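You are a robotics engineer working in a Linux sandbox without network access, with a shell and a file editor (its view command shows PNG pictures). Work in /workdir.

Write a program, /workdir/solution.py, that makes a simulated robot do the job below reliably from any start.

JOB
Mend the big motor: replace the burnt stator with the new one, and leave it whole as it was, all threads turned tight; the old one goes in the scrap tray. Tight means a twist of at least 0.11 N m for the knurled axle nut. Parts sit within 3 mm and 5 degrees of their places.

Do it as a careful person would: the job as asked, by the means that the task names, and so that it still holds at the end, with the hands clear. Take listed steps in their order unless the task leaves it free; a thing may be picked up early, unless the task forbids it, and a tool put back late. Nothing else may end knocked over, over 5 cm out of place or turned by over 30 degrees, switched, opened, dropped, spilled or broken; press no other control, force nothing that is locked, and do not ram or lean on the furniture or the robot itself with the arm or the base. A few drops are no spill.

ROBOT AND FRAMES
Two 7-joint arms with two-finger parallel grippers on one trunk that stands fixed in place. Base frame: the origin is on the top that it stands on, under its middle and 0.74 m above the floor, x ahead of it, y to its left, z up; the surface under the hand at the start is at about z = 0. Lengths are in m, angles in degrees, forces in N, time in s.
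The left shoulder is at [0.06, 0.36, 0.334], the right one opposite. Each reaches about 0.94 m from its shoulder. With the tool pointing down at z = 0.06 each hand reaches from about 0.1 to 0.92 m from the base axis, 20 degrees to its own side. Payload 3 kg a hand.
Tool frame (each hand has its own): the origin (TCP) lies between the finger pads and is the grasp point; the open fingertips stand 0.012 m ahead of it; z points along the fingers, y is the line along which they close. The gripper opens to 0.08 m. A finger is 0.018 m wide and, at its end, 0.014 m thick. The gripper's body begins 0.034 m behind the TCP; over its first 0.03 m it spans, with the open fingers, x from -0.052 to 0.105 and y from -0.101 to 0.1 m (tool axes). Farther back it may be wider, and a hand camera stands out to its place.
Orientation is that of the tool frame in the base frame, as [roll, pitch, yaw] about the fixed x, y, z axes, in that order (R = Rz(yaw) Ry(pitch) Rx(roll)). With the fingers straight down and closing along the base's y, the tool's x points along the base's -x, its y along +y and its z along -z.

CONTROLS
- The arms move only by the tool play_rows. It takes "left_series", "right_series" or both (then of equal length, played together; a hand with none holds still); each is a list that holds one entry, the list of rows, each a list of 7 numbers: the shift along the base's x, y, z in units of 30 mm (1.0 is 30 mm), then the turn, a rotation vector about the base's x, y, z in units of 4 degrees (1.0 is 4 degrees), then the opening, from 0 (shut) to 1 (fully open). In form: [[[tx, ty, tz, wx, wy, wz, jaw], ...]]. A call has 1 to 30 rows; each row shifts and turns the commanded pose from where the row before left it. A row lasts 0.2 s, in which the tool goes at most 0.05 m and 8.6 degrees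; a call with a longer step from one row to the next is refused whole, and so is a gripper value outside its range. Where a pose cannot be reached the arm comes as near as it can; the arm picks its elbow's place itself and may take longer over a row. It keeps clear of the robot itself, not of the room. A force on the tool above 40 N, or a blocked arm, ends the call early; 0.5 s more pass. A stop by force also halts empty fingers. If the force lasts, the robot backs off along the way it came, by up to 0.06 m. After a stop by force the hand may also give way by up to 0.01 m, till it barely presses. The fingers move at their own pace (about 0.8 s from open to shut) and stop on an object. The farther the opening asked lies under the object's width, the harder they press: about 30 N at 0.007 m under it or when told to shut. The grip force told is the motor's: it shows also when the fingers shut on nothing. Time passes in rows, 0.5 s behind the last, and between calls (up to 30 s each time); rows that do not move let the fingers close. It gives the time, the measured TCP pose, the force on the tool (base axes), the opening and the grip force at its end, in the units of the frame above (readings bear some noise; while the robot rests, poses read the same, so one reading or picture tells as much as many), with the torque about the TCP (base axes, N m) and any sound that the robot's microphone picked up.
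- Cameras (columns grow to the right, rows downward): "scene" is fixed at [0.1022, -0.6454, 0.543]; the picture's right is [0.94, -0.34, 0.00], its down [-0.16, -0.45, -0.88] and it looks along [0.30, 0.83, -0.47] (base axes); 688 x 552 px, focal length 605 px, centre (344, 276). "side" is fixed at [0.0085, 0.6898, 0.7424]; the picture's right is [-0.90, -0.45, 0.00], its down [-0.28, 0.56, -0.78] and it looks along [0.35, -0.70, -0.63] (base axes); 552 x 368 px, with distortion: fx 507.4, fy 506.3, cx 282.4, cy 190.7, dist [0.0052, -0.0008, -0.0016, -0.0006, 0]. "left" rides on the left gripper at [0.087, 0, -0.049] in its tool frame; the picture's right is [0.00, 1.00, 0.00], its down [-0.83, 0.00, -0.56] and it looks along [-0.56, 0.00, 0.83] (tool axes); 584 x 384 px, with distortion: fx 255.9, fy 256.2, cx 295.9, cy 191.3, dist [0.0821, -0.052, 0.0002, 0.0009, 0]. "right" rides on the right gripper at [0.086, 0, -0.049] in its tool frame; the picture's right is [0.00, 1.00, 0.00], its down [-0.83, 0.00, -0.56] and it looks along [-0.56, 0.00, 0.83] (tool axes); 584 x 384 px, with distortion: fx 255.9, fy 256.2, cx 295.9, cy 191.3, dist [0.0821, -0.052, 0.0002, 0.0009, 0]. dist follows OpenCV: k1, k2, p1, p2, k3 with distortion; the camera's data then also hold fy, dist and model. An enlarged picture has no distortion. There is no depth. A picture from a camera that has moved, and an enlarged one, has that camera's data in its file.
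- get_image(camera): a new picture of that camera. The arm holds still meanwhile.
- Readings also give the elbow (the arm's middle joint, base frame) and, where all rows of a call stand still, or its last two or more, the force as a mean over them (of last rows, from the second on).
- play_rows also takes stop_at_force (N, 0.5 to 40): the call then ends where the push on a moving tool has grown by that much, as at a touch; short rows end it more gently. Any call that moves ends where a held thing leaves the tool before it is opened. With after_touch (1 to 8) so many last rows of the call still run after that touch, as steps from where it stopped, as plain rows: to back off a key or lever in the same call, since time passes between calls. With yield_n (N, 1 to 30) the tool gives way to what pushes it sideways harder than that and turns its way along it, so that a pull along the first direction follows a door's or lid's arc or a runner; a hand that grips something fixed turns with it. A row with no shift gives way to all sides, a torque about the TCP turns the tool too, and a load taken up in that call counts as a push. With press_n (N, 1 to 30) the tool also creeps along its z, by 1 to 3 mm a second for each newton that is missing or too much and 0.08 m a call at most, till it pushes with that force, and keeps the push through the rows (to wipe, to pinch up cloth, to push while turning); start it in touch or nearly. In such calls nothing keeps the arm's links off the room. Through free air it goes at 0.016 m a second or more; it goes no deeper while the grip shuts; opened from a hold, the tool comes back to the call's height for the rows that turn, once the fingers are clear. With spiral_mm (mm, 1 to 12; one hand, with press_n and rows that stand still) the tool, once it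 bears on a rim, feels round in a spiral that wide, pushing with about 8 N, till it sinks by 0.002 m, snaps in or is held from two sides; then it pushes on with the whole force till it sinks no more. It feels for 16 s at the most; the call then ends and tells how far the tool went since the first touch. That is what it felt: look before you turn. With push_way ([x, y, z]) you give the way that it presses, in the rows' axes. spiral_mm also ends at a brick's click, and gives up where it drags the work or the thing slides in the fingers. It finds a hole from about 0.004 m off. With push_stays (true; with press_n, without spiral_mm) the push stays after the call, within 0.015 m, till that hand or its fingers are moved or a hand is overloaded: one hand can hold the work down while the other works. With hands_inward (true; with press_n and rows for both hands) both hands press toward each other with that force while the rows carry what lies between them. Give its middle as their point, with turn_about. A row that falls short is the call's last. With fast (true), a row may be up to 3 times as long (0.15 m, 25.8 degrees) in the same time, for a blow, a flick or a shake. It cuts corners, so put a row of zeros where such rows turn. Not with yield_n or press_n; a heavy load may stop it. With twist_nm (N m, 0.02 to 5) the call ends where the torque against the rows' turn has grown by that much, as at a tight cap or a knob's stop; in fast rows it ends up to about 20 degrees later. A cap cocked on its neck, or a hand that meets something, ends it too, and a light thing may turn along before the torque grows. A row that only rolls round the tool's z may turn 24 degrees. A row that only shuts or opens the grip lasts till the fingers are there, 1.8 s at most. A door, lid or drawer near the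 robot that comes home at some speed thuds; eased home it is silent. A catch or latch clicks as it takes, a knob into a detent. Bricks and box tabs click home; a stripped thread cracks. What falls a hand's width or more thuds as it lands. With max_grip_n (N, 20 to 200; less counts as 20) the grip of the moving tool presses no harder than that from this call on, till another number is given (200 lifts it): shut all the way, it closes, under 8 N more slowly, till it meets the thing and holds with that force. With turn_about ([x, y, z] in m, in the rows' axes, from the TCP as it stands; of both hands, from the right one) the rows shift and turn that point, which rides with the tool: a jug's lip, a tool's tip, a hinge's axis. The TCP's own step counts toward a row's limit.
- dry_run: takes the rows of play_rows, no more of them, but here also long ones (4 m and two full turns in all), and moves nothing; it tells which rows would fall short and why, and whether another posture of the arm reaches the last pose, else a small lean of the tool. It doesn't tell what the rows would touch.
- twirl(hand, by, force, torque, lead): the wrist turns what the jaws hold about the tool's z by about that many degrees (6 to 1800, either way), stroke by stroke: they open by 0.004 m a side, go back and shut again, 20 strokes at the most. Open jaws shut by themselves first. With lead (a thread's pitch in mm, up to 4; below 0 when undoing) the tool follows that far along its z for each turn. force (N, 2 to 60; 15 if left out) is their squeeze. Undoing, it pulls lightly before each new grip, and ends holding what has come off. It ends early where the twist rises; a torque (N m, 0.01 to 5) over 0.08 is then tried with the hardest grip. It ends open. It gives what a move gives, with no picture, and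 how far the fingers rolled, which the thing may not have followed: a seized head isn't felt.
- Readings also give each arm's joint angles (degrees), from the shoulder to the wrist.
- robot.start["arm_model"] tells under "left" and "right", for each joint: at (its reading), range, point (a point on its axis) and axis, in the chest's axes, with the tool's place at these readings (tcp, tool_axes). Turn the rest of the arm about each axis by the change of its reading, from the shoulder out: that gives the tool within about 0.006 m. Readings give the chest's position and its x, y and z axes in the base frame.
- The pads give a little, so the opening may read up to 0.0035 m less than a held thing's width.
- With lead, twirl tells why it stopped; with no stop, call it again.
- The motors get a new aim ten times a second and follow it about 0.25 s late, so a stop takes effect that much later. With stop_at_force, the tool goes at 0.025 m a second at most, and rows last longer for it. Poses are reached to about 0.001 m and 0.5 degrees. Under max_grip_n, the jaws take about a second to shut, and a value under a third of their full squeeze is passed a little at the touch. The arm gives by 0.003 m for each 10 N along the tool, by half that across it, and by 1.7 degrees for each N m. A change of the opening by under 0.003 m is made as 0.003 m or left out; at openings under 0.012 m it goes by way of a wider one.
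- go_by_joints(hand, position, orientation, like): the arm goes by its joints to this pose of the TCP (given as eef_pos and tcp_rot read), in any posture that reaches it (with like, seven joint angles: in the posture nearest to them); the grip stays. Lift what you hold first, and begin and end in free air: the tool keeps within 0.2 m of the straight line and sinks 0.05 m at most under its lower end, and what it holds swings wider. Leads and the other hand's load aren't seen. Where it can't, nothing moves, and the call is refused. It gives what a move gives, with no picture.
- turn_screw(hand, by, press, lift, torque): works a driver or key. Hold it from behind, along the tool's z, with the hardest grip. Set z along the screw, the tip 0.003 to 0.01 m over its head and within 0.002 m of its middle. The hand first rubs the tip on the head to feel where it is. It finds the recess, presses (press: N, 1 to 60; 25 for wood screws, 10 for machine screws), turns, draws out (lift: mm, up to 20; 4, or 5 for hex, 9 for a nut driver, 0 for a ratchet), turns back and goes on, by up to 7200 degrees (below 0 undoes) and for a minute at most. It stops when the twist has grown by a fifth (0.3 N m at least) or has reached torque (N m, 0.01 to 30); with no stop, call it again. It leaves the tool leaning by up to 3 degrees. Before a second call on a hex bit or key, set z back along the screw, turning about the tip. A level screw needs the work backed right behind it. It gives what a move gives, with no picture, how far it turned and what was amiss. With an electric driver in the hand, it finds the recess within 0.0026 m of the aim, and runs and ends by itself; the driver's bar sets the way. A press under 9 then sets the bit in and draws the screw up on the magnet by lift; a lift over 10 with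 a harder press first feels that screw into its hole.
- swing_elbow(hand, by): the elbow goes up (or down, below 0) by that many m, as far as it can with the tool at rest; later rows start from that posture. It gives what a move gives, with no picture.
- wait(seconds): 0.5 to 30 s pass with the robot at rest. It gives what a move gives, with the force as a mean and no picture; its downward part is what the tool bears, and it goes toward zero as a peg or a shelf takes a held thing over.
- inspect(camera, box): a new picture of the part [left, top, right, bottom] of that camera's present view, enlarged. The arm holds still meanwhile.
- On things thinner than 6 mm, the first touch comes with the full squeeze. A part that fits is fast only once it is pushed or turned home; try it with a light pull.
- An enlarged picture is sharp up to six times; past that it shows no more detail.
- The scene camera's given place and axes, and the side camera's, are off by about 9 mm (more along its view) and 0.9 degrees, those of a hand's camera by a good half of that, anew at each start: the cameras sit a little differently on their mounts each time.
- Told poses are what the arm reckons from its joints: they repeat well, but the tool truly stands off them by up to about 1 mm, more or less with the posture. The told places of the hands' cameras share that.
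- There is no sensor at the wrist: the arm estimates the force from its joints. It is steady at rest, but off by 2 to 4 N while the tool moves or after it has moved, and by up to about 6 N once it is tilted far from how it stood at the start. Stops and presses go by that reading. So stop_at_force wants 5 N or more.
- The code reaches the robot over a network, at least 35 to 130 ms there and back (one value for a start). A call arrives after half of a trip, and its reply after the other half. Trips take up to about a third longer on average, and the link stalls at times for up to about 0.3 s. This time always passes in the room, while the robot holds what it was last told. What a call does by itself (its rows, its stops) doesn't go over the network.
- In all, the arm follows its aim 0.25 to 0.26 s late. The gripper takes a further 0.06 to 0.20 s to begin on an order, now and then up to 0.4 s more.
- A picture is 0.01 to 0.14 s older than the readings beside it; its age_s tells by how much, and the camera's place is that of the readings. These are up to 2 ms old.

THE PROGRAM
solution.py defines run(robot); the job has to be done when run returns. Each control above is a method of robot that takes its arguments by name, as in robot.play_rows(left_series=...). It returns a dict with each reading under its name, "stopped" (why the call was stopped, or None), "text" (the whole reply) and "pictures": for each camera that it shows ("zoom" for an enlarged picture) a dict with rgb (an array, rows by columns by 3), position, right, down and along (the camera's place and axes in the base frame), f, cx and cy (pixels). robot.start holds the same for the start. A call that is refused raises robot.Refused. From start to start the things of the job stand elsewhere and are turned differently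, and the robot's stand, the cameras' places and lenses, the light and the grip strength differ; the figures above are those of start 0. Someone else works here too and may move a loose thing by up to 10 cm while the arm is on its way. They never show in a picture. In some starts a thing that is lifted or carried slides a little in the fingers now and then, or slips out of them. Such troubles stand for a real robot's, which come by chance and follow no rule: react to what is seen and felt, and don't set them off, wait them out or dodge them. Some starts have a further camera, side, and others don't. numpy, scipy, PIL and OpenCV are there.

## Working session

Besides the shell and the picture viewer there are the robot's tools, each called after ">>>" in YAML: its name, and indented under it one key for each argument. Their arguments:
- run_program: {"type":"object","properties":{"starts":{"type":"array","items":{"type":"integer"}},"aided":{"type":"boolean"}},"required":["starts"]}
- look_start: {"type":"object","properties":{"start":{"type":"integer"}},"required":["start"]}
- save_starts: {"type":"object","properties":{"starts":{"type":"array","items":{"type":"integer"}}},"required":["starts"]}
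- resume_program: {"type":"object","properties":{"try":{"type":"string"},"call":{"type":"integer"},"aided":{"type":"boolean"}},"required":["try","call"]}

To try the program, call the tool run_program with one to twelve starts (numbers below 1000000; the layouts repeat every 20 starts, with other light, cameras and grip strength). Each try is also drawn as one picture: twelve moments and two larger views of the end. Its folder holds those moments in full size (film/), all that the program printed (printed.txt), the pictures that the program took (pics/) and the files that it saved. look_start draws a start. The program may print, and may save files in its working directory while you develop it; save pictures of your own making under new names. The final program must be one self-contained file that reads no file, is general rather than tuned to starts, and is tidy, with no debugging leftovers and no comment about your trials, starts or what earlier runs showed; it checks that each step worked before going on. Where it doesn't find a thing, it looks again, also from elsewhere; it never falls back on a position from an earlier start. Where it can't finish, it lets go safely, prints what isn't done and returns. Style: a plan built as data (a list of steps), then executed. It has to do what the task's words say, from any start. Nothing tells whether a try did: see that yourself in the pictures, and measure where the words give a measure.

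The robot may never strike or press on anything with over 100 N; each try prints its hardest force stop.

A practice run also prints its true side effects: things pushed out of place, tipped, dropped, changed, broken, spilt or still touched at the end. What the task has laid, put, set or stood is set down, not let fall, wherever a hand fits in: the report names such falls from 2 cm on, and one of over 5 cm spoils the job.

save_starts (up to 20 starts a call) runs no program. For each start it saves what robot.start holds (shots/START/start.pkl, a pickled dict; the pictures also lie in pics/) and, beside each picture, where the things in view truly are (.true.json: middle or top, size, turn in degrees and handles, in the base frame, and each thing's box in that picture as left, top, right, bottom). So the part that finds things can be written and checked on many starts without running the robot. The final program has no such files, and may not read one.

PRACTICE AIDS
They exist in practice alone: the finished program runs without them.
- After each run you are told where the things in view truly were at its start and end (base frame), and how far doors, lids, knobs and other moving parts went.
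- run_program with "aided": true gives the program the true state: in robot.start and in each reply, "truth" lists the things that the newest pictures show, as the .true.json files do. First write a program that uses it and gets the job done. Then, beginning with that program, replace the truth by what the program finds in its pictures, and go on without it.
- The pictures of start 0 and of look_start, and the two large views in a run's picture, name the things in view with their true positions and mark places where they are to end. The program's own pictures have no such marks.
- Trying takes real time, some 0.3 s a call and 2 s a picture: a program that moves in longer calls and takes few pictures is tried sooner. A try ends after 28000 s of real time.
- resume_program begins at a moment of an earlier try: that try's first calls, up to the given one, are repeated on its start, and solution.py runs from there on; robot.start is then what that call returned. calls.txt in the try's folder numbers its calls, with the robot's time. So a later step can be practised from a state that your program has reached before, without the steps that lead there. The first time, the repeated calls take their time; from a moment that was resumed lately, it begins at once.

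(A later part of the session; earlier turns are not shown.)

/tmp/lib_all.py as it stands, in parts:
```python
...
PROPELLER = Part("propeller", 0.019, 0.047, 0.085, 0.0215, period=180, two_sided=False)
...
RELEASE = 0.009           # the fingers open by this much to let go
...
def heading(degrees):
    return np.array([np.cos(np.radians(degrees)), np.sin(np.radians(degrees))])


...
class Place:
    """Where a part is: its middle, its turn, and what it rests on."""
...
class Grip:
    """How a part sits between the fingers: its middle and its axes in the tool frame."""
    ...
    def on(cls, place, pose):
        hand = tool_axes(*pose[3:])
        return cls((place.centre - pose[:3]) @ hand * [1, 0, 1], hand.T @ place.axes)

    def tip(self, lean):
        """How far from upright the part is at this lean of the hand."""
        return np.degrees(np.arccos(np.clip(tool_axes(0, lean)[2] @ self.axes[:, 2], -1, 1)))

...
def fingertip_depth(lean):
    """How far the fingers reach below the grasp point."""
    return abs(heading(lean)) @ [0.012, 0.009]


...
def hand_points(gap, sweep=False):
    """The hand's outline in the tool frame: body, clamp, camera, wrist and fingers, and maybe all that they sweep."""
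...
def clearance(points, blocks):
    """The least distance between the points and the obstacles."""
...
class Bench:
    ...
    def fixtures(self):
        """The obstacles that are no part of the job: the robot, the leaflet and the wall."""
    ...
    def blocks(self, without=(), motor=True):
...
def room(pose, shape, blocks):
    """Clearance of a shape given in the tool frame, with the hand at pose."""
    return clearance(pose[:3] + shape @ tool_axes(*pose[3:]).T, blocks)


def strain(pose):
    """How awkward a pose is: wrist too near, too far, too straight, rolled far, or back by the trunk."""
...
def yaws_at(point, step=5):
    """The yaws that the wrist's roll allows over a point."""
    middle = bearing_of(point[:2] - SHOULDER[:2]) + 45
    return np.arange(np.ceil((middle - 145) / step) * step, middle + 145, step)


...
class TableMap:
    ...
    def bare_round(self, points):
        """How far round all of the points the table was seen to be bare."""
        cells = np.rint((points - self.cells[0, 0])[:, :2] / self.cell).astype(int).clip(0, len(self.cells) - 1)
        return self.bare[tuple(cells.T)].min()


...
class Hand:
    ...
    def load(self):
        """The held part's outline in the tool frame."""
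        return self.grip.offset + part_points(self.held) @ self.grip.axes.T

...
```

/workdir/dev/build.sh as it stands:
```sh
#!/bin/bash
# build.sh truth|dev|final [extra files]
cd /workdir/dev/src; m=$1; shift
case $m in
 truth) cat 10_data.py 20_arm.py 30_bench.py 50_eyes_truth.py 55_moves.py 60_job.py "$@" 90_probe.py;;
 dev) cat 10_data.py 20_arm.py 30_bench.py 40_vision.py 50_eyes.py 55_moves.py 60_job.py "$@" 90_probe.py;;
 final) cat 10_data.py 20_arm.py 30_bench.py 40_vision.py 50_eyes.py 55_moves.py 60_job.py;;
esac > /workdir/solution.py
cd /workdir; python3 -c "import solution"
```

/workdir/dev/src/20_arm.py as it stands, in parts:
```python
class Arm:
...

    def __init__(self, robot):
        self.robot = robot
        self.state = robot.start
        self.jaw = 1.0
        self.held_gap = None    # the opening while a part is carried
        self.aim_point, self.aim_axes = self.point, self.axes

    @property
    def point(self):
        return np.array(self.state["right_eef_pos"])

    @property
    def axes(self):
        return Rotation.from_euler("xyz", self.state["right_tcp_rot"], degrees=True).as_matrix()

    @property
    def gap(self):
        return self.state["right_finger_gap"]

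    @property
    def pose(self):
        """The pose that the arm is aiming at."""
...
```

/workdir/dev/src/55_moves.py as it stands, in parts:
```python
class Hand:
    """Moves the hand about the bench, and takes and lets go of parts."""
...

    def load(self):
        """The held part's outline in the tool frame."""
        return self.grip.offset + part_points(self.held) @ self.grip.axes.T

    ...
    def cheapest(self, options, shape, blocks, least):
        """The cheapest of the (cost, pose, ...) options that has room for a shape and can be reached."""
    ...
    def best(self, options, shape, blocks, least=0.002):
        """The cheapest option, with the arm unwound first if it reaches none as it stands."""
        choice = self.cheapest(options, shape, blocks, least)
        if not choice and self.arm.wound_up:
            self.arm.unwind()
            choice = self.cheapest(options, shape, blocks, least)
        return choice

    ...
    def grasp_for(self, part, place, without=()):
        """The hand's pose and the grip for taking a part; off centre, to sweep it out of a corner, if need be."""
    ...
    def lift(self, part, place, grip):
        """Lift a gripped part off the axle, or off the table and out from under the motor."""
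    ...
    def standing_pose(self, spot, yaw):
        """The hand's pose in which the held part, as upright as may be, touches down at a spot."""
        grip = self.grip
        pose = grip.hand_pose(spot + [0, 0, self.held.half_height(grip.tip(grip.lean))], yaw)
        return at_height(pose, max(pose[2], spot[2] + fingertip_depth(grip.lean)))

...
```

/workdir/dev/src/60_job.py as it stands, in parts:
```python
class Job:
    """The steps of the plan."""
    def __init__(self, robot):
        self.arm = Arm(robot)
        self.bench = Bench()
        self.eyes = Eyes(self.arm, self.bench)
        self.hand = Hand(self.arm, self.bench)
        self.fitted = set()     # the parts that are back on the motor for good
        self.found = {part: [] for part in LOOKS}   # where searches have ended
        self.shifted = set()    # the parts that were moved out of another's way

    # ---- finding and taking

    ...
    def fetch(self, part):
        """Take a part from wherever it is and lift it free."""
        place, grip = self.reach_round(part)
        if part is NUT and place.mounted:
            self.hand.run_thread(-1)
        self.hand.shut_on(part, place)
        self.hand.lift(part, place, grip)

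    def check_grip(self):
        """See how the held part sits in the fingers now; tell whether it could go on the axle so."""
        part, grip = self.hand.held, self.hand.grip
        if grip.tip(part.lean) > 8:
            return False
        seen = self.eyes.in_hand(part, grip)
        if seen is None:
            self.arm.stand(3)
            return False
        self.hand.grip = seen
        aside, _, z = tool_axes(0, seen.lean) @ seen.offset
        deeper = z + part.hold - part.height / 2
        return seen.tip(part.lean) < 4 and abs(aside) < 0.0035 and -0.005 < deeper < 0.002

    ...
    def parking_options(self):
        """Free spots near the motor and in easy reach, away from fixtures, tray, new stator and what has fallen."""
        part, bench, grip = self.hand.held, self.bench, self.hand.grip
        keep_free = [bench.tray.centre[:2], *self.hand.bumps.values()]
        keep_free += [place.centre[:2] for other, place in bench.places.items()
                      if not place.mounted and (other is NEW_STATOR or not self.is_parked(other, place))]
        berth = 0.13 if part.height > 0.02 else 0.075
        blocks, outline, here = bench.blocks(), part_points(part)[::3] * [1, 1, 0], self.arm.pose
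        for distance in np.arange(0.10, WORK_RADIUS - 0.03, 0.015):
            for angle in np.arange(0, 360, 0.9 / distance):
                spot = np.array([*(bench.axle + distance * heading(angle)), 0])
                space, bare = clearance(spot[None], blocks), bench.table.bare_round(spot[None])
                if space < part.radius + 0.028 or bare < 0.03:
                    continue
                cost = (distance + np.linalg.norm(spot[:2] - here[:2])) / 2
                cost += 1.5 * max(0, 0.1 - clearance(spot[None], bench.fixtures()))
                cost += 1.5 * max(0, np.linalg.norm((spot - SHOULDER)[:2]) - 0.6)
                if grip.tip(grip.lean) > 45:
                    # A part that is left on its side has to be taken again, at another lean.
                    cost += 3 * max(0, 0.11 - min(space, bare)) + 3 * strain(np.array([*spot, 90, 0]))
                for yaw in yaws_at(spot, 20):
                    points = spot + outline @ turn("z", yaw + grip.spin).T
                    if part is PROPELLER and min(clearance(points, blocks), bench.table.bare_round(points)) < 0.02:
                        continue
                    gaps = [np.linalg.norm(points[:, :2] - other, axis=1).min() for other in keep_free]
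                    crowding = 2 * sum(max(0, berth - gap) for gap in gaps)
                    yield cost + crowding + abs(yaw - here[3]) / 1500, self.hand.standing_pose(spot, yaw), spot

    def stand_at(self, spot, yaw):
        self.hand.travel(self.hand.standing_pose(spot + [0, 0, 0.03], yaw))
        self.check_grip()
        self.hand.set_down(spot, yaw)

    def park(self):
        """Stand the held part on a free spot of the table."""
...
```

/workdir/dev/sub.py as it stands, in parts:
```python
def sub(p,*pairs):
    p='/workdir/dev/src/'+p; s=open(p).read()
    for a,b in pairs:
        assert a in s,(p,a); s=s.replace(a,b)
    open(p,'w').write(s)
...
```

```bash
cd /workdir/dev; for f in src/x_post.py src/x_corner.py src/x_left.py src/x_drop2.py; do echo "## $f"; cat $f; done; cat sub.py; cd /workdir/runs/052_start206; python3 - <<'E'
import json,glob,re
fs=sorted(glob.glob('pics/*_zoom.json'),key=lambda s:int(re.findall(r'\d+',s)[0]))
for f in fs[-40:]:
    j=json.load(open(f)); print(f,[round(v,3) for v in j['position']],[round(v,2) for v in j['along']])
E
grep -v dry_run calls.txt | awk '$1>590 && $1<1050' | cut -c1-60 | paste - - - - | head -60
```

```text
## src/x_post.py


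def run(robot):
    job = Job(robot); job.clear_left_arm(); job.survey()
    b = job.bench; place = b.places[NEW_STATOR]
    for pt in [(0.12, -0.10), (0.14, 0.0)]:
        job.look_down_on(np.array(pt), 0.25)
        job.eyes.close(np.array([0.06, 0, 0.08]), 0.2)
    job.travel(np.array([0.25, -0.05, 0.2, 0, 0])); job.eyes.wide()
    job.travel(np.array([0.25, -0.05, 0.2, 180, -20])); job.eyes.close(np.array([0.06, 0, 0.08]), 0.2)
    job.travel(np.array([0.25, -0.05, 0.2, 90, 0]))
    nonrobot = b.blocks(NEW_STATOR)[len(ROBOT_BLOCKS):]
    for lean in (-20, 0, 20, 36, 45):
        for yaw in yaws_at(place.centre, 15):
            pose = np.array([*place.centre[:2], 0.0208, yaw, lean])
            r1, r2 = room(pose, hand_points(0.057), ROBOT_BLOCKS), room(pose, hand_points(0.057), nonrobot)
            way = [np.array([0.25, -0.05, 0.2, yaw, lean]), at_height(pose, 0.2), pose]
            w, last = [], job.arm.pose
            for p in way:
                n = int(max(np.linalg.norm(p[:3] - last[:3]) / 0.04, abs(p[3] - last[3]) / 45)) + 1
                w += list(np.linspace(last, p, n + 1)[1:]); last = p
            r = job.arm.call("dry_run", right_series=[job.arm.rows_to(w)])
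            t = r.get("right hand would fall short", "OK")
            print(lean, yaw, round(r1, 3), round(r2, 3), len(w), t.replace("the arm would meet", "meet").replace("reaches the last pose", "")[:130])
## src/x_corner.py

PLAN = PLAN[:7] + [("corner", "corner"), ("refetch", "refetch"), ("take the hand clear", "withdraw")]
def _corner(self):
    h, a = self.hand, self.arm
    self.fetch(NUT); spot = np.array([0.087, 0.09, 0])
    pose, = h.best([(0, h.standing_pose(spot, yaw)) for yaw in yaws_at(spot)], h.shape(RELEASE), self.bench.blocks(), 0.008)
    self.stand_at(spot, pose[3]); x, y = self.look_at(NUT).centre[:2]
    z = fingertip_depth(36) + 0.002
    def go(*p, step=0.01):
        p = np.array([*p, 0, 36.]); r = room(p, h.shape(), self.bench.blocks([NUT])); assert r > 0, (p, r); a.move(p, step=step)
    h.travel(np.array([x, y + 0.075, 0.06, 0, 36]))
    a.set_gap(0.08)
    go(x, y + 0.075, z)
    go(x, 0.012 + 0.011 + 0.055, z, step=0.004)
    go(x, 0.09, z, step=0.004)
    go(x, 0.09, 0.06)
    self.bench.places[NUT] = self.search(NUT, np.array([x, 0.013])); print("cornered at", self.bench.places[NUT].centre)
def _refetch(self):
    self.move_aside(NUT); print("ends at", self.bench.places[NUT].centre)
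    self.fetch(NUT); self.park()
Job.corner, Job.refetch = _corner, _refetch
_off = Job.take_off
def _o(self, part):
    self.hand.bumps.update({k: np.array(p) for k, p in enumerate([(0.12, 0.0), (0.2, 0.0), (0.12, 0.1), (0.2, 0.15), (0.15, 0.25)])})
    _off(self, part); self.hand.bumps.clear()
Job.take_off = _o
## src/x_left.py


def run(robot):
    job = Job(robot)
    M = np.array([0.191, 0.2275])
    job.arm.move(np.array([0.33, 0.05, 0.33, 90, 0]))
    def test():
        for z, lean in ((0.33, 0), (0.26, 0), (0.17, 0), (0.11, 0), (0.077, 0), (0.07, 36)):
            out = ""
            for yaw in range(-30, 291, 20):
                out += "Y" if job.arm.reaches([np.array([0.33, 0.05, 0.2, yaw, lean]), np.array([*M, max(z, 0.17), yaw, lean]), np.array([*M, z, yaw, lean])]) else "."
            print("   ", z, lean, out)
    for a in (45, 90, 135, 150):
        r = job.arm.call("go_by_joints", hand="left", position=[*map(float, np.array([0.06, 0.36]) + (0.5 if a < 90 else 0.6) * heading(a)), 0.45], orientation=[180, 0, 180 + a], like=[-a, 10, 0, 100, 0, 70, 0])
        print(r["left_eef_pos"], r["left_joint angles"], r["left_elbow"], r["stopped"])
        if a > 100: test()
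## src/x_drop2.py

SAID = 8
_rng = None; _dropped = set(); _lied = []
def _seed(self):
    global _rng
    if _rng is None: _rng = np.random.default_rng(int(1e7 * abs(self.eyes.correction[0])))
def _dropper(name, chance):
    plain = getattr(Job, name)
    def step(self):
        _seed(self); part = self.hand.held
        if part in _dropped or len(_dropped) >= 2 or _rng.random() > chance or self.hand.grip.tip(part.lean) > 8: return plain(self)
        way = heading(_rng.uniform(0, 360)); d = _rng.uniform(0.0, 0.1); speed = _rng.uniform(0.005, 0.03)
        z = self.hand.grip.hand_pose(self.bench.on_axle(part, AXLE_TOP + 0.014).centre, 0)[2]
        start = self.hand.grip.hand_pose(np.array([*(self.bench.axle + d * way), 0]), 90); start[2] = z
        end = start + [*(3 * speed * way), 0, 0, 0]
        if not self.hand.best([(0, start)], hand_points(0.07), self.bench.blocks(), 0.005) or not self.hand.best([(0, end)], hand_points(0.07), self.bench.blocks(), 0.005): return plain(self)
        _dropped.add(part); self.hand.travel(start); self.arm.held_gap = None; self.arm.jaw = (self.arm.gap + 0.006) / 0.08
        self.arm.play(np.linspace(start, end, 4)[1:]); self.arm.call("wait", seconds=1.5)
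        self.arm.call("get_image", camera="side" if "side" in self.arm.robot.start["pictures"] else "scene")
        c, t = _true(self.eyes, part)
        raise Slip(f"DROP {t and ((c - [*self.bench.axle, 0]).round(3), t['tilt'])}")
    setattr(Job, name, step)
_dropper("park", 0.25); _dropper("mount", 0.25); _dropper("lay_in_tray", 0.25)
_put_on = Job.put_on
def _p(self, part):
    _seed(self)
    if part is NUT and not _lied and NUT in self.bench.places:
        _lied.append(1)
        if _rng.random() < 0.5: print("LIE nut"); self.bench.places[NUT] = self.bench.places[NUT].flipped
    return _put_on(self, part)
Job.put_on = _p
def sub(p,*pairs):
    p='/workdir/dev/src/'+p; s=open(p).read()
    for a,b in pairs:
        assert a in s,(p,a); s=s.replace(a,b)
    open(p,'w').write(s)
def between(f,a,b,new):
    p='/workdir/dev/src/'+f; s=open(p).read(); i=s.index(a); j=s.index(b,i) if b else len(s); open(p,'w').write(s[:i]+new+s[j:])
pics/610_zoom.json [0.19, 0.09, 0.192] [-0.0, 0.56, -0.83]
pics/615_zoom.json [0.19, 0.089, 0.197] [-0.0, 0.57, -0.82]
pics/741_zoom.json [0.066, -0.115, 0.166] [-0.22, 0.0, -0.98]
pics/754_zoom.json [0.059, -0.115, 0.157] [-0.22, -0.0, -0.98]
pics/809_zoom.json [0.059, -0.116, 0.167] [-0.22, 0.0, -0.98]
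pics/822_zoom.json [0.059, -0.115, 0.157] [-0.22, -0.0, -0.98]
pics/873_zoom.json [0.06, -0.116, 0.166] [-0.22, -0.0, -0.97]
pics/885_zoom.json [0.059, -0.116, 0.157] [-0.22, 0.0, -0.98]
pics/940_zoom.json [0.06, -0.116, 0.167] [-0.22, 0.0, -0.97]
pics/954_zoom.json [0.059, -0.114, 0.161] [-0.22, -0.01, -0.98]
pics/1005_zoom.json [0.06, -0.116, 0.167] [-0.22, -0.0, -0.97]
pics/1018_zoom.json [0.059, -0.115, 0.158] [-0.22, 0.0, -0.97]
pics/1073_zoom.json [0.059, -0.115, 0.166] [-0.22, -0.01, -0.98]
pics/1090_zoom.json [0.141, -0.014, 0.403] [0.0, 0.0, -1.0]
pics/1091_zoom.json [0.141, -0.014, 0.403] [0.0, 0.0, -1.0]
pics/1092_zoom.json [0.141, -0.014, 0.403] [0.0, 0.0, -1.0]
pics/1093_zoom.json [0.141, -0.014, 0.403] [0.0, 0.0, -1.0]
pics/1094_zoom.json [0.141, -0.014, 0.403] [0.0, 0.0, -1.0]
pics/1095_zoom.json [0.141, -0.014, 0.403] [0.0, 0.0, -1.0]
pics/1100_zoom.json [0.077, -0.118, 0.177] [0.24, 0.14, -0.96]
pics/1150_zoom.json [0.053, -0.117, 0.166] [-0.22, 0.02, -0.97]
pics/1163_zoom.json [0.059, -0.115, 0.157] [-0.22, -0.0, -0.98]
pics/1218_zoom.json [0.059, -0.116, 0.166] [-0.22, -0.0, -0.98]
pics/1232_zoom.json [0.058, -0.115, 0.158] [-0.22, 0.0, -0.98]
pics/1282_zoom.json [0.06, -0.115, 0.167] [-0.22, -0.0, -0.97]
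pics/1295_zoom.json [0.059, -0.115, 0.157] [-0.22, -0.0, -0.97]
pics/1345_zoom.json [0.06, -0.115, 0.166] [-0.22, -0.0, -0.97]
pics/1359_zoom.json [0.059, -0.115, 0.157] [-0.22, 0.0, -0.98]
pics/1409_zoom.json [0.058, -0.116, 0.166] [-0.22, 0.0, -0.98]
pics/1422_zoom.json [0.059, -0.115, 0.157] [-0.22, 0.0, -0.98]
pics/1477_zoom.json [0.059, -0.116, 0.166] [-0.22, 0.0, -0.98]
pics/1490_zoom.json [0.059, -0.115, 0.157] [-0.22, -0.0, -0.97]
pics/1545_zoom.json [0.059, -0.116, 0.166] [-0.22, -0.0, -0.97]
pics/1559_zoom.json [0.059, -0.115, 0.158] [-0.22, -0.0, -0.98]
pics/1614_zoom.json [0.059, -0.115, 0.166] [-0.22, -0.0, -0.97]
pics/1627_zoom.json [0.059, -0.115, 0.158] [-0.22, 0.0, -0.98]
pics/1682_zoom.json [0.059, -0.116, 0.166] [-0.22, -0.0, -0.98]
pics/1696_zoom.json [0.059, -0.115, 0.158] [-0.22, -0.0, -0.98]
pics/1746_zoom.json [0.059, -0.116, 0.166] [-0.22, -0.0, -0.97]
pics/1759_zoom.json [0.059, -0.115, 0.157] [-0.22, 0.0, -0.98]
697 884.4 s play_rows	698 885.9 s play_rows	699 886.1 s inspect	700 887.6 s play_rows
701 889.0 s play_rows	702 890.8 s play_rows	703 892.4 s play_rows	704 893.7 s play_rows
707 896.6 s play_rows	708 897.8 s play_rows	709 900.7 s play_rows	710 902.5 s play_rows
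711 904.1 s play_rows	712 904.2 s inspect	765 911.2 s play_rows	766 912.4 s play_rows
767 912.5 s inspect	768 914.0 s play_rows	769 915.3 s play_rows	770 917.2 s play_rows
771 918.8 s play_rows	772 920.2 s play_rows	775 923.1 s play_rows	776 924.3 s play_rows
777 927.2 s play_rows	778 928.4 s play_rows	779 930.0 s play_rows	780 930.1 s inspect
828 936.6 s play_rows	829 937.8 s play_rows	830 938.0 s inspect	831 939.5 s play_rows
832 940.9 s play_rows	833 942.7 s play_rows	834 944.1 s play_rows	835 945.5 s play_rows
838 948.4 s play_rows	839 951.2 s play_rows	840 952.6 s play_rows	841 954.2 s play_rows
842 954.3 s inspect	895 961.1 s play_rows	896 962.3 s play_rows	897 962.4 s inspect
898 963.9 s play_rows	899 965.2 s play_rows	900 967.0 s play_rows	901 968.6 s play_rows
902 970.0 s play_rows	905 972.9 s play_rows	906 974.1 s play_rows	907 976.6 s play_rows
908 977.9 s play_rows	909 979.2 s play_rows	910 980.8 s play_rows	911 980.9 s inspect
959 987.4 s play_rows	960 988.6 s play_rows	961 988.6 s inspect	962 990.1 s play_rows
963 991.5 s play_rows	964 993.3 s play_rows	965 994.9 s play_rows	966 996.3 s play_rows
969 999.1 s play_rows	970 1000.3 s play_rows	971 1003.2 s play_rows	972 1004.5 s play_rows
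973 1006.1 s play_rows	974 1006.2 s inspect	1027 1013.2 s play_rows	1028 1014.3 s play_rows
1029 1014.4 s inspect	1030 1015.9 s play_rows	1031 1017.3 s play_rows	1032 1019.0 s play_rows
1033 1020.6 s play_rows	1034 1022.0 s play_rows	1037 1025.1 s play_rows	1038 1026.5 s play_rows
1039 1032.9 s play_rows	1043 1035.1 s play_rows	1044 1037.9 s play_rows	1045 1038.0 s inspect
1046 1040.1 s inspect	1047 1040.2 s inspect	1048 1041.0 s inspect	1049 1041.8 s inspect
```

```bash
cd /workdir/dev; cp -r src keep4; python3 - <<'E'
from sub import sub
sub('60_job.py',
('''        self.shifted = set()    # the parts that were moved out of another's way
''','''        self.shifted = set()    # the parts that were moved out of another's way
        self.awkward = []       # spots where the hand could take a standing part only askew
'''),
('''        self.hand.lift(part, place, grip)

''','''        self.hand.lift(part, place, grip)
        if self.hand.askew and not place.tip:
            self.awkward.append(place.centre[:2])

'''),
('''        if grip.tip(part.lean) > 8:
            return False
''','''        if self.hand.askew:
            return False
'''),
('''                if grip.tip(grip.lean) > 45:
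                    # A part that is left on its side has to be taken again, at another lean.
                    cost += 3 * max(0, 0.11 - min(space, bare)) + 3 * strain(np.array([*spot, 90, 0]))
''','''                if self.hand.askew:
                    # It has to be taken again at another lean, which needs more room if it is left on its side.
                    cost += 3 * strain(np.array([*spot, 90, 0]))
                    cost += 3 * max(0, 0.11 - min(space, bare)) * (grip.tip(grip.lean) > 45)
                    cost += 2 * sum(max(0, 0.1 - np.linalg.norm(spot[:2] - other)) for other in self.awkward)
'''))
sub('55_moves.py',
('''    def load(self):
''','''    @property
    def askew(self):
        """Whether the held part is gripped at another lean than the one at which it goes on the axle."""
        return self.grip.tip(self.held.lean) > 8

    def load(self):
'''))
E
cat > src/x_strand.py <<'E'

SAID = 12
_rng = None; _stranded = []
def _strand(self, part):
    """Stand a parked part, with a leaning hand, where the proper grasp does not reach."""
    h, b = self.hand, self.bench
    for lean in _rng.permutation([20, 36, 47, -20]):
        if abs(lean - part.lean) < 9: continue
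        place = b.places[part]
        z = max(part.hold, fingertip_depth(lean) + 0.0015)
        grip = Grip.on(place, np.array([*place.centre[:2], z, 90, lean]))
        h.held, h.grip = part, grip; del b.places[part]
        found = None
        shape = np.vstack([hand_points(2 * part.radius + RELEASE), h.load()])
        tested = 0
        for _ in range(3000):
            spot = np.array([*(b.axle + _rng.uniform(0.07, 0.36) * heading(_rng.uniform(0, 360))), 0])
            if clearance(spot[None], b.blocks()) < part.radius + 0.008 or b.table.bare_round(spot[None]) < 0.02: continue
            near = clearance(spot[None], b.fixtures()) < 0.07 or strain(np.array([*spot, 90, 0])) > 0.14
            if not near: continue
            h.held, h.grip = part, grip
            options = [(0, h.standing_pose(spot, yaw), spot) for yaw in yaws_at(spot, 30)]
            if not any(room(o[1], shape, b.blocks()) > 0.004 for o in options): continue
            h.held = None
            tested += 1
            if tested > 6: break
            if not h.cheapest(options, shape, b.blocks(), 0.004): continue
            choice = h.grasp_for(part, Place(spot + [0, 0, part.height / 2]))
            if not choice or choice[1].tip(part.lean) > 8: found = spot; break
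        h.held = None; b.places[part] = place
        if found is None: continue
        plain = Hand.grasp_options
        Hand.grasp_options = lambda s, p, pl: [o for o in plain(s, p, pl) if o[1][4] == lean]
        try: self.fetch(part)
        except OutOfReach: continue
        finally: Hand.grasp_options = plain
        self.awkward.clear()
        choice = h.best([(0, h.standing_pose(found, yaw)) for yaw in yaws_at(found, 15)], h.shape(RELEASE), b.blocks(), 0.003)
        if not choice: self.park(); return
        self.stand_at(found, choice[0][3]); _stranded.append(part)
        print("STRANDED", part.name, found.round(3), lean); return
_put = Job.put_on
def _p(self, part):
    global _rng
    if _rng is None: _rng = np.random.default_rng(int(1e7 * abs(self.eyes.correction[0])))
    if part is not PROPELLER and part not in _stranded and len(_stranded) < 2 and _rng.random() < 0.5 and part in self.bench.places and not self.hand.held and not self.bench.places[part].mounted:
        _strand(self, part)
    n = self.arm.robot.n
    _put(self, part)
    if part in _stranded: print("BACK", part.name, "calls", self.arm.robot.n - n, "askew", len(self.awkward))
Job.put_on = _p
E
./build.sh dev x_strand.py
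```

```text
(no output)
```

>>> run_program:
  starts: [6,2,3,8,9,11,13,14,16,18]

```text
start 6: the program ran to its end; ended at 488 s after 289 calls; force stops 0; side effects: none; picture: runs/053_start6/film.png
truly, at the start (base frame, m): new stator middle [0.098, -0.04, 0.007], turned -47.0 degrees; motor bell middle [0.191, 0.178, 0.07], turned -90.0 degrees; large black propeller middle [0.191, 0.178, 0.108], turned -90.0 degrees; lift scrap top [0.225, -0.014, 0.004], turned -84.0 degrees; motor leaflet middle [0.432, 0.133, 0.133], turned -81.0 degrees
truly, at the end (base frame, m): new stator middle [0.129, -0.096, 0.007], turned 18.0 degrees; brass collar middle [0.285, 0.147, 0.004], turned -160.0 degrees; ball bearing middle [0.138, 0.075, 0.004], turned -100.0 degrees; motor bell middle [0.251, 0.293, 0.02], turned -140.0 degrees; red spacer middle [0.206, 0.078, 0.007], turned -81.0 degrees; knurled axle nut middle [0.093, 0.118, 0.006], turned -124.0 degrees; large black propeller middle [0.306, -0.158, 0.024], turned -160.0 degrees; burnt stator middle [0.226, -0.014, 0.011], turned -123.0 degrees; lift scrap top [0.225, -0.014, 0.004], turned -84.0 degrees; scrap tray middle [0.225, -0.014, 0.014], turned -84.0 degrees; motor leaflet middle [0.432, 0.133, 0.133], turned -81.0 degrees
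13 the arm fell short
13 stopped: Refused('it found no way there; nothing moved')
13 Traceback (most recent call last):
13 File "solution.py", line 1675, in attempt
13 return getattr(self, step)(*arguments)
13 ~~~~~~~~~~~~~~~~~~~^^^^^^^^^^^^
13 File "solution.py", line 1755, in _p
13 _strand(self, part)
13 ~~~~~~~^^^^^^^^^^^^
13 File "solution.py", line 1748, in _strand
13 self.stand_at(found, choice[0][3]); _stranded.append(part)
13 ~~~~~~~~~~~~~^^^^^^^^^^^^^^^^^^^^^
._r, name)(**k); s.n += 1
           ~~~~~~~~~~~~^^
Refused: it found no way there; nothing moved

not done: fit the new stator; fit the brass collar; fit the bearing; fit the bell; fit the red spacer; screw on the knurled nut and turn it tight; push on the propeller; see that the burnt stator lies in the tray; take the hand clear

calls 288, pictures 42, real 224 s, cpu 26 s

start 2: the program ran to its end; ended at 1017 s after 670 calls; force stops 0; side effects: none; picture: runs/053_start2/film.png
truly, at the start (base frame, m): new stator middle [0.273, 0.089, 0.007], turned -86.0 degrees; motor bell middle [0.291, 0.228, 0.07], turned -90.0 degrees; large black propeller middle [0.291, 0.228, 0.108], turned -90.0 degrees; lift scrap top [0.368, 0.02, 0.004], turned -90.0 degrees; motor leaflet middle [0.491, 0.321, 0.133], turned -99.0 degrees; scrap tray middle [0.368, 0.02, 0.014], turned -90.0 degrees
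truly, at the end (base frame, m): new stator middle [0.291, 0.228, 0.056], turned -90.0 degrees; motor bell middle [0.29, 0.227, 0.07], turned -89.0 degrees; large black propeller middle [0.29, 0.227, 0.108], turned -90.0 degrees; burnt stator middle [0.368, 0.02, 0.011], turned -131.0 degrees; lift scrap top [0.368, 0.02, 0.004], turned -90.0 degrees; scrap tray middle [0.368, 0.02, 0.014], turned -90.0 degrees; motor leaflet middle [0.491, 0.321, 0.133], turned -99.0 degrees
9 bell: it slipped out of the fingers
13 STRANDED new stator [0.042 0.186 0.   ] -20
13 BACK new stator calls 54 askew 1
16 STRANDED bell [0.563 0.058 0.   ] -20
16 BACK bell calls 39 askew 1
calls 670, pictures 83, real 474 s, cpu 53 s

start 3: the program ran to its end; ended at 922 s after 952 calls; force stops 0; side effects: none; picture: runs/053_start3/film.png
truly, at the start (base frame, m): new stator middle [0.183, -0.047, 0.007], turned -156.0 degrees; motor bell middle [0.241, 0.128, 0.07], turned -90.0 degrees; large black propeller middle [0.241, 0.127, 0.108], turned -90.0 degrees; lift scrap top [0.17, -0.157, 0.004], turned -78.0 degrees; motor leaflet middle [0.539, 0.212, 0.133], turned -96.0 degrees
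truly, at the end (base frame, m): new stator middle [0.052, 0.164, 0.007], turned 80.0 degrees; brass collar middle [0.143, 0.068, 0.004], turned -100.0 degrees; ball bearing middle [0.188, 0.025, 0.004], turned -120.0 degrees; motor bell middle [0.347, 0.201, 0.02], turned -100.0 degrees; red spacer middle [0.255, 0.028, 0.007], turned -61.0 degrees; knurled axle nut middle [0.141, 0.126, 0.006], turned -154.0 degrees; large black propeller middle [0.335, -0.006, 0.024], turned 63.0 degrees; burnt stator middle [0.171, -0.158, 0.011], turned -148.0 degrees; lift scrap top [0.17, -0.157, 0.004], turned -78.0 degrees; scrap tray middle [0.17, -0.157, 0.014], turned -78.0 degrees; motor leaflet middle [0.539, 0.212, 0.133], turned -96.0 degrees
6 propeller: it slipped out of the fingers
6 propeller: the hand did not get down round it
13 STRANDED new stator [0.051 0.165 0.   ] -20
13 stopped: Unfinished('there is no free spot for the new stator')
13 could not park: there is no free spot for the new stator
calls 952, pictures 63, real 591 s, cpu 160 s

start 8: the program ran to its end; ended at 1094 s after 1896 calls; force stops 1, the hardest at 40 N; side effects: none; picture: runs/053_start8/film.png
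truly, at the start (base frame, m): new stator middle [0.214, 0.053, 0.007], turned 58.0 degrees; motor bell middle [0.241, 0.228, 0.07], turned -90.0 degrees; large black propeller middle [0.241, 0.227, 0.108], turned -90.0 degrees; lift scrap top [0.188, -0.075, 0.004], turned -75.0 degrees; motor leaflet middle [0.506, 0.09, 0.133], turned -107.0 degrees
truly, at the end (base frame, m): new stator middle [0.241, 0.227, 0.056], turned -60.0 degrees; motor bell middle [0.241, 0.227, 0.07], turned 121.0 degrees; large black propeller middle [0.241, 0.227, 0.108], turned -90.0 degrees; burnt stator middle [0.188, -0.074, 0.011], turned -86.0 degrees; lift scrap top [0.188, -0.075, 0.004], turned -75.0 degrees; scrap tray middle [0.188, -0.075, 0.014], turned -75.0 degrees; motor leaflet middle [0.506, 0.09, 0.133], turned -107.0 degrees; main board middle [0.276, -0.343, 0.019], turned -2.0 degrees
16 something lies where it was to stand
17 the arm was stopped in row 7 (right hand): the force on the tool passed its limit at 40 N (the readings are fr
calls 1896, pictures 84, real 722 s, cpu 100 s

start 9: the program ran to its end; ended at 1011 s after 553 calls; force stops 0; side effects: none; picture: runs/053_start9/film.png
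truly, at the start (base frame, m): new stator middle [0.133, 0.058, 0.007], turned 41.0 degrees; motor bell middle [0.241, 0.128, 0.07], turned -90.0 degrees; large black propeller middle [0.241, 0.127, 0.108], turned -90.0 degrees; lift scrap top [0.294, -0.111, 0.004], turned 75.0 degrees; motor leaflet middle [0.543, 0.171, 0.133], turned -85.0 degrees
truly, at the end (base frame, m): new stator middle [0.241, 0.128, 0.056], turned 90.0 degrees; motor bell middle [0.241, 0.128, 0.07], turned -89.0 degrees; large black propeller middle [0.241, 0.128, 0.108], turned -90.0 degrees; burnt stator middle [0.294, -0.11, 0.011], turned -175.0 degrees; lift scrap top [0.294, -0.111, 0.004], turned 75.0 degrees; scrap tray middle [0.294, -0.111, 0.014], turned 75.0 degrees; motor leaflet middle [0.543, 0.171, 0.133], turned -85.0 degrees
14 STRANDED brass collar [0.208 0.354 0.   ] -20
14 BACK brass collar calls 42 askew 1
16 it slipped out of the fingers
17 STRANDED red spacer [0.094 0.043 0.   ] 36
17 BACK red spacer calls 43 askew 1
calls 553, pictures 86, real 449 s, cpu 59 s

start 11: the program ran to its end; ended at 1056 s after 615 calls; force stops 0; side effects: none; picture: runs/053_start11/film.png
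truly, at the start (base frame, m): new stator middle [0.112, -0.069, 0.007], turned 47.0 degrees; motor bell middle [0.241, 0.128, 0.07], turned -90.0 degrees; large black propeller middle [0.241, 0.127, 0.108], turned -90.0 degrees; lift scrap top [0.222, -0.124, 0.004], turned -87.0 degrees; motor leaflet middle [0.493, 0.248, 0.133], turned -104.0 degrees
truly, at the end (base frame, m): new stator middle [0.241, 0.127, 0.056], turned 90.0 degrees; motor bell middle [0.241, 0.127, 0.07], turned -92.0 degrees; large black propeller middle [0.241, 0.127, 0.108], turned -90.0 degrees; burnt stator middle [0.223, -0.125, 0.011], turned -157.0 degrees; lift scrap top [0.222, -0.124, 0.004], turned -87.0 degrees; scrap tray middle [0.222, -0.124, 0.014], turned -87.0 degrees; motor leaflet middle [0.493, 0.248, 0.133], turned -104.0 degrees
15 the hand did not get down round it
17 STRANDED red spacer [0.071 0.212 0.   ] -20
17 BACK red spacer calls 39 askew 1
18 STRANDED knurled nut [0.163 0.272 0.   ] 47
18 BACK knurled nut calls 65 askew 1
calls 615, pictures 91, real 451 s, cpu 51 s

start 13: the program ran to its end; ended at 970 s after 724 calls; force stops 0; side effects: none; picture: runs/053_start13/film.png
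truly, at the start (base frame, m): new stator middle [0.26, -0.054, 0.007], turned -130.0 degrees; motor bell middle [0.241, 0.128, 0.07], turned -90.0 degrees; large black propeller middle [0.241, 0.127, 0.108], turned -90.0 degrees; lift scrap top [0.232, -0.175, 0.004], turned -113.0 degrees; motor leaflet middle [0.519, 0.175, 0.133], turned -95.0 degrees
truly, at the end (base frame, m): new stator middle [0.241, 0.127, 0.056], turned -60.0 degrees; motor bell middle [0.241, 0.127, 0.07], turned 1.0 degrees; large black propeller middle [0.241, 0.127, 0.108], turned -90.0 degrees; burnt stator middle [0.233, -0.174, 0.011], turned 176.0 degrees; lift scrap top [0.232, -0.175, 0.004], turned -113.0 degrees; scrap tray middle [0.232, -0.175, 0.014], turned -113.0 degrees; motor leaflet middle [0.519, 0.175, 0.133], turned -95.0 degrees
13 STRANDED new stator [-0.04   0.146  0.   ] 20
13 BACK new stator calls 154 askew 1
calls 724, pictures 77, real 478 s, cpu 45 s

start 14: the program ran to its end; ended at 1352 s after 1159 calls; force stops 0; side effects: none; picture: runs/053_start14/film.png
truly, at the start (base frame, m): new stator middle [0.186, 0.064, 0.007], turned -61.0 degrees; motor bell middle [0.191, 0.228, 0.07], turned -90.0 degrees; large black propeller middle [0.191, 0.227, 0.108], turned -90.0 degrees; lift scrap top [0.237, -0.051, 0.004], turned -107.0 degrees; motor leaflet middle [0.412, 0.321, 0.133], turned -76.0 degrees
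truly, at the end (base frame, m): new stator middle [0.191, 0.227, 0.056], turned -120.0 degrees; motor bell middle [0.191, 0.228, 0.07], turned 120.0 degrees; large black propeller middle [0.191, 0.228, 0.108], turned -90.0 degrees; burnt stator middle [0.238, -0.052, 0.011], turned -128.0 degrees; lift scrap top [0.237, -0.051, 0.004], turned -107.0 degrees; scrap tray middle [0.237, -0.051, 0.014], turned -107.0 degrees; motor leaflet middle [0.412, 0.321, 0.133], turned -76.0 degrees; main board middle [0.226, -0.343, 0.019], turned -2.0 degrees
15 STRANDED bearing [0.    0.142 0.   ] -20
15 BACK bearing calls 145 askew 1
16 STRANDED bell [ 0.101 -0.121  0.   ] 47
16 BACK bell calls 122 askew 1
calls 1159, pictures 81, real 618 s, cpu 52 s

start 16: the program ran to its end; ended at 1373 s after 943 calls; force stops 1, the hardest at 40 N; side effects: none; picture: runs/053_start16/film.png
truly, at the start (base frame, m): new stator middle [0.295, -0.088, 0.007], turned 84.0 degrees; motor bell middle [0.291, 0.078, 0.07], turned -90.0 degrees; large black propeller middle [0.291, 0.077, 0.108], turned -90.0 degrees; lift scrap top [0.158, -0.134, 0.004], turned -127.0 degrees; motor leaflet middle [0.499, 0.112, 0.133], turned -70.0 degrees
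truly, at the end (base frame, m): new stator middle [0.291, 0.078, 0.056], turned 150.0 degrees; motor bell middle [0.291, 0.078, 0.07], turned -89.0 degrees; large black propeller middle [0.291, 0.078, 0.108], turned -90.0 degrees; burnt stator middle [0.158, -0.134, 0.011], turned -89.0 degrees; lift scrap top [0.158, -0.134, 0.004], turned -127.0 degrees; scrap tray middle [0.158, -0.134, 0.014], turned -127.0 degrees; motor leaflet middle [0.499, 0.112, 0.133], turned -70.0 degrees
7 knurled nut: it slipped out of the fingers
14 STRANDED brass collar [ 0.228 -0.251  0.   ] 20
14 BACK brass collar calls 154 askew 1
17 STRANDED red spacer [ 0.219 -0.192  0.   ] 36
17 BACK red spacer calls 101 askew 1
calls 943, pictures 89, real 569 s, cpu 64 s

start 18: the program ran to its end; ended at 994 s after 862 calls; force stops 0; side effects: none; picture: runs/053_start18/film.png
truly, at the start (base frame, m): new stator middle [0.252, -0.138, 0.007], turned 165.0 degrees; motor bell middle [0.291, 0.128, 0.07], turned -90.0 degrees; large black propeller middle [0.291, 0.127, 0.108], turned -90.0 degrees; lift scrap top [0.355, -0.025, 0.004], turned -27.0 degrees; motor leaflet middle [0.583, -0.012, 0.133], turned -91.0 degrees; scrap tray middle [0.355, -0.025, 0.014], turned -27.0 degrees
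truly, at the end (base frame, m): new stator middle [0.291, 0.127, 0.056], turned 90.0 degrees; motor bell middle [0.291, 0.127, 0.07], turned -29.0 degrees; large black propeller middle [0.291, 0.127, 0.108], turned -90.0 degrees; burnt stator middle [0.355, -0.027, 0.011], turned -117.0 degrees; lift scrap top [0.355, -0.025, 0.004], turned -27.0 degrees; scrap tray middle [0.355, -0.025, 0.014], turned -27.0 degrees; motor leaflet middle [0.583, -0.012, 0.133], turned -91.0 degrees
13 STRANDED new stator [0.088 0.161 0.   ] -20
13 BACK new stator calls 68 askew 1
14 STRANDED brass collar [-0.022  0.13   0.   ] -20
14 BACK brass collar calls 138 askew 1
calls 862, pictures 80, real 504 s, cpu 55 s
```

```bash
cd /workdir/runs; echo "== 6"; tail -32 053_start6/trace.txt | cut -c1-260; echo; grep -v '^  \.' 053_start6/log.txt | tail -42 | cut -c1-150 | grep -v '~~~'
```

```text
== 6
 257 dry_run row 5, 6 (row 5: the arm would meet the robot's body; short by 0.023 m and 0.0 degrees; another posture of the arm reaches the last pose)
 258 dry_run row 5, 6 (row 5: the arm would meet the robot's body; short by 0.023 m and 0.0 degrees; another posture of the arm reaches the last pose)
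 259 dry_run row 10, 11 (row 10: the arm would meet the robot's body; short by 0.028 m and 0.0 degrees; another posture of the arm reaches the last pose)
 260 dry_run 
 261 dry_run 
 262 t= 464.3 play_rows play<move<travel<stand_at                    p=[0.098, -0.0391, 0.1412] r=[-180.0, 20.1, -85.1] F=[1.8, 0.4, -1.6] Mz=0.05 gap=0.0401 g=35.9 q=[88, -12, 11, 171, 81, 0, -75]  
 263 t= 465.6 play_rows play<move<travel<stand_at                    p=[0.0841, -0.0524, 0.1407] r=[179.7, 19.8, -78.7] F=[0.8, 1.7, -1.7] Mz=0.08 gap=0.0401 g=35.9 q=[67, -17, 35, 173, 85, 9, -81]  
 264 t= 466.4 play_rows play<move<travel<stand_at                    p=[0.0811, -0.0551, 0.1392] r=[-179.9, 20.2, -77.1] F=[2.1, 1.4, -0.5] Mz=0.14 gap=0.0401 g=35.9 q=[55, -21, 49, 173, 90, 15, -85]  
 265 t= 467.3 play_rows play<feel<back_off<attempt                   p=[0.0814, -0.0532, 0.1406] r=[-179.9, 20.2, -77.0] F=[1.9, 1.3, -0.2] Mz=0.11 gap=0.0401 g=35.9 q=[48, -25, 57, 173, 91, 20, -84]  
 266 dry_run row 2, 3 (row 2: joint 4 at its end (1 is at the shoulder); short by 0.078 m and 0.0 degrees; another posture of the arm reaches the last pose)
 267 dry_run row 2, 3 (row 2: joint 4 at its end (1 is at the shoulder); short by 0.078 m and 0.0 degrees; another posture of the arm reaches the last pose)
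 268 dry_run row 2, 3 (row 2: joint 4 at its end (1 is at the shoulder); short by 0.078 m and 0.0 degrees; another posture of the arm reaches the last pose)
 269 dry_run row 2, 3 (row 2: joint 4 at its end (1 is at the shoulder); short by 0.078 m and 0.0 degrees; another posture of the arm reaches the last pose)
 270 dry_run row 2, 3 (row 2: joint 4 at its end (1 is at the shoulder); short by 0.078 m and 0.0 degrees; another posture of the arm reaches the last pose)
 271 t= 469.2 play_rows play<feel<unwind<back_off                    p=[0.0831, -0.049, 0.1486] r=[-179.9, 19.5, -77.1] F=[0.7, 0.8, -2.0] Mz=0.04 gap=0.0401 g=35.7 q=[38, -38, 67, 173, 90, 33, -79]  
 272 t= 470.1 play_rows play<feel<unwind<back_off                    p=[0.0827, -0.0474, 0.1516] r=[-179.9, 19.5, -77.0] F=[1.7, 0.1, -2.1] Mz=0.11 gap=0.0401 g=35.6 q=[38, -39, 67, 173, 89, 34, -78]  
 273 dry_run row 3, 6 (row 3: joint 4 at its end (1 is at the shoulder); short by 0.029 m and 25.0 degrees; another posture of the arm reaches the last pose)
 274 dry_run row 3, 7 (row 3: joint 4 at its end (1 is at the shoulder); short by 0.029 m and 25.0 degrees; another posture of the arm reaches the last pose)
 275 dry_run row 3, 4, 5 (row 3: joint 4 at its end (1 is at the shoulder); short by 0.062 m and 0.0 degrees; another posture of the arm reaches the last pose)
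 276 dry_run 
 277 dry_run row 3, 6 (row 3: joint 4 at its end (1 is at the shoulder); short by 0.029 m and 25.0 degrees; another posture of the arm reaches the last pose)
 278 dry_run row 3, 7 (row 3: joint 4 at its end (1 is at the shoulder); short by 0.029 m and 25.0 degrees; another posture of the arm reaches the last pose)
 279 dry_run row 3, 4, 5 (row 3: joint 4 at its end (1 is at the shoulder); short by 0.062 m and 0.0 degrees; another posture of the arm reaches the last pose)
 280 dry_run 
 281 t= 474.3 play_rows play<move<travel<stand_at                    p=[0.083, -0.0474, 0.1528] r=[-179.9, 19.5, -20.1] F=[1.8, 1.1, -2.4] Mz=0.01 gap=0.0401 g=36.2 q=[30, -30, 56, 168, 67, 49, -130]  
 282 t= 476.5 play_rows play<move<travel<stand_at                    p=[0.0814, -0.0537, 0.3289] r=[179.9, 20.0, -19.9] F=[1.2, 1.4, -1.2] Mz=-0.04 gap=0.0401 g=36.0 q=[34, -56, 33, 158, 46, 83, -116]  
 283 t= 477.8 play_rows play<move<travel<stand_at                    p=[0.1285, -0.0963, 0.3291] r=[180.0, 20.0, -19.9] F=[0.1, 0.9, -0.1] Mz=-0.01 gap=0.0401 g=35.9 q=[31, -57, 26, 161, 39, 85, -123]  
 284 t= 480.4 play_rows play<move<travel<stand_at                    p=[0.1289, -0.0959, 0.0503] r=[179.9, 19.9, -20.0] F=[0.8, 2.2, -1.1] Mz=-0.01 gap=0.0401 g=35.6 q=[27, 6, 49, 168, 71, 15, -154]  
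 285 t= 483.1 play_rows play<feel<set_down<stand_at                  p=[0.1287, -0.0961, 0.0209] r=[179.9, 19.9, -19.9] F=[1.1, 0.0, -1.8] Mz=0.09 gap=0.0401 g=35.7 q=[26, 19, 48, 164, 77, 5, -164] stopped in row 10 (right hand): the force on the tool changed 
 286 t= 484.5 play_rows stand<set_gap<let_go<set_down                p=[0.1287, -0.0961, 0.0208] r=[179.9, 19.9, -19.9] F=[1.4, 0.1, -1.1] Mz=0.09 gap=0.0491 g=0.0 q=[26, 19, 48, 164, 77, 5, -164]  
 287 t= 486.1 play_rows play<move<let_go<set_down                    p=[0.1279, -0.096, 0.0655] r=[179.9, 19.9, -20.0] F=[1.5, 0.3, -1.2] Mz=0.01 gap=0.0491 g=0.0 q=[26, 0, 50, 170, 69, 21, -151]  
 288 t= 488.0 play_rows play<move<withdraw<attempt                   p=[0.1284, -0.096, 0.2201] r=[-179.9, 19.8, -19.9] F=[0.8, 1.7, -1.4] Mz=0.13 gap=0.0491 g=0.1 q=[32, -48, 35, 171, 50, 67, -130]  

  File "solution.py", line 1748, in _strand
    self.stand_at(found, choice[0][3]); _stranded.append(part)
  File "solution.py", line 1457, in stand_at
    self.hand.travel(self.hand.standing_pose(spot + [0, 0, 0.03], yaw))
  File "solution.py", line 1147, in travel
    self.arm.move(pose)
  File "solution.py", line 293, in move
    raise Setback("the arm fell short")
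<run_path>.Setback: the arm fell short

During handling of the above exception, another exception occurred:

Traceback (most recent call last):
  File "solution.py", line 1702, in run
    job.attempt(*step)
  File "solution.py", line 1678, in attempt
    self.hand.back_off()
  File "solution.py", line 1314, in back_off
    self.arm.unwind()
  File "solution.py", line 309, in unwind
    self.call("go_by_joints", hand="right", position=[*OPEN_SPACE[:2], HIGH], orientation=[180, 0, 225],
  File "solution.py", line 244, in call
    reply = getattr(self.robot, control)(**arguments)
  File "solution.py", line 1772, in call
    r = getattr(s._r, name)(**k); s.n += 1
Refused: it found no way there; nothing moved

not done: fit the new stator; fit the brass collar; fit the bearing; fit the bell; fit the red spacer; screw on the knurled nut and turn it tight; pus
```

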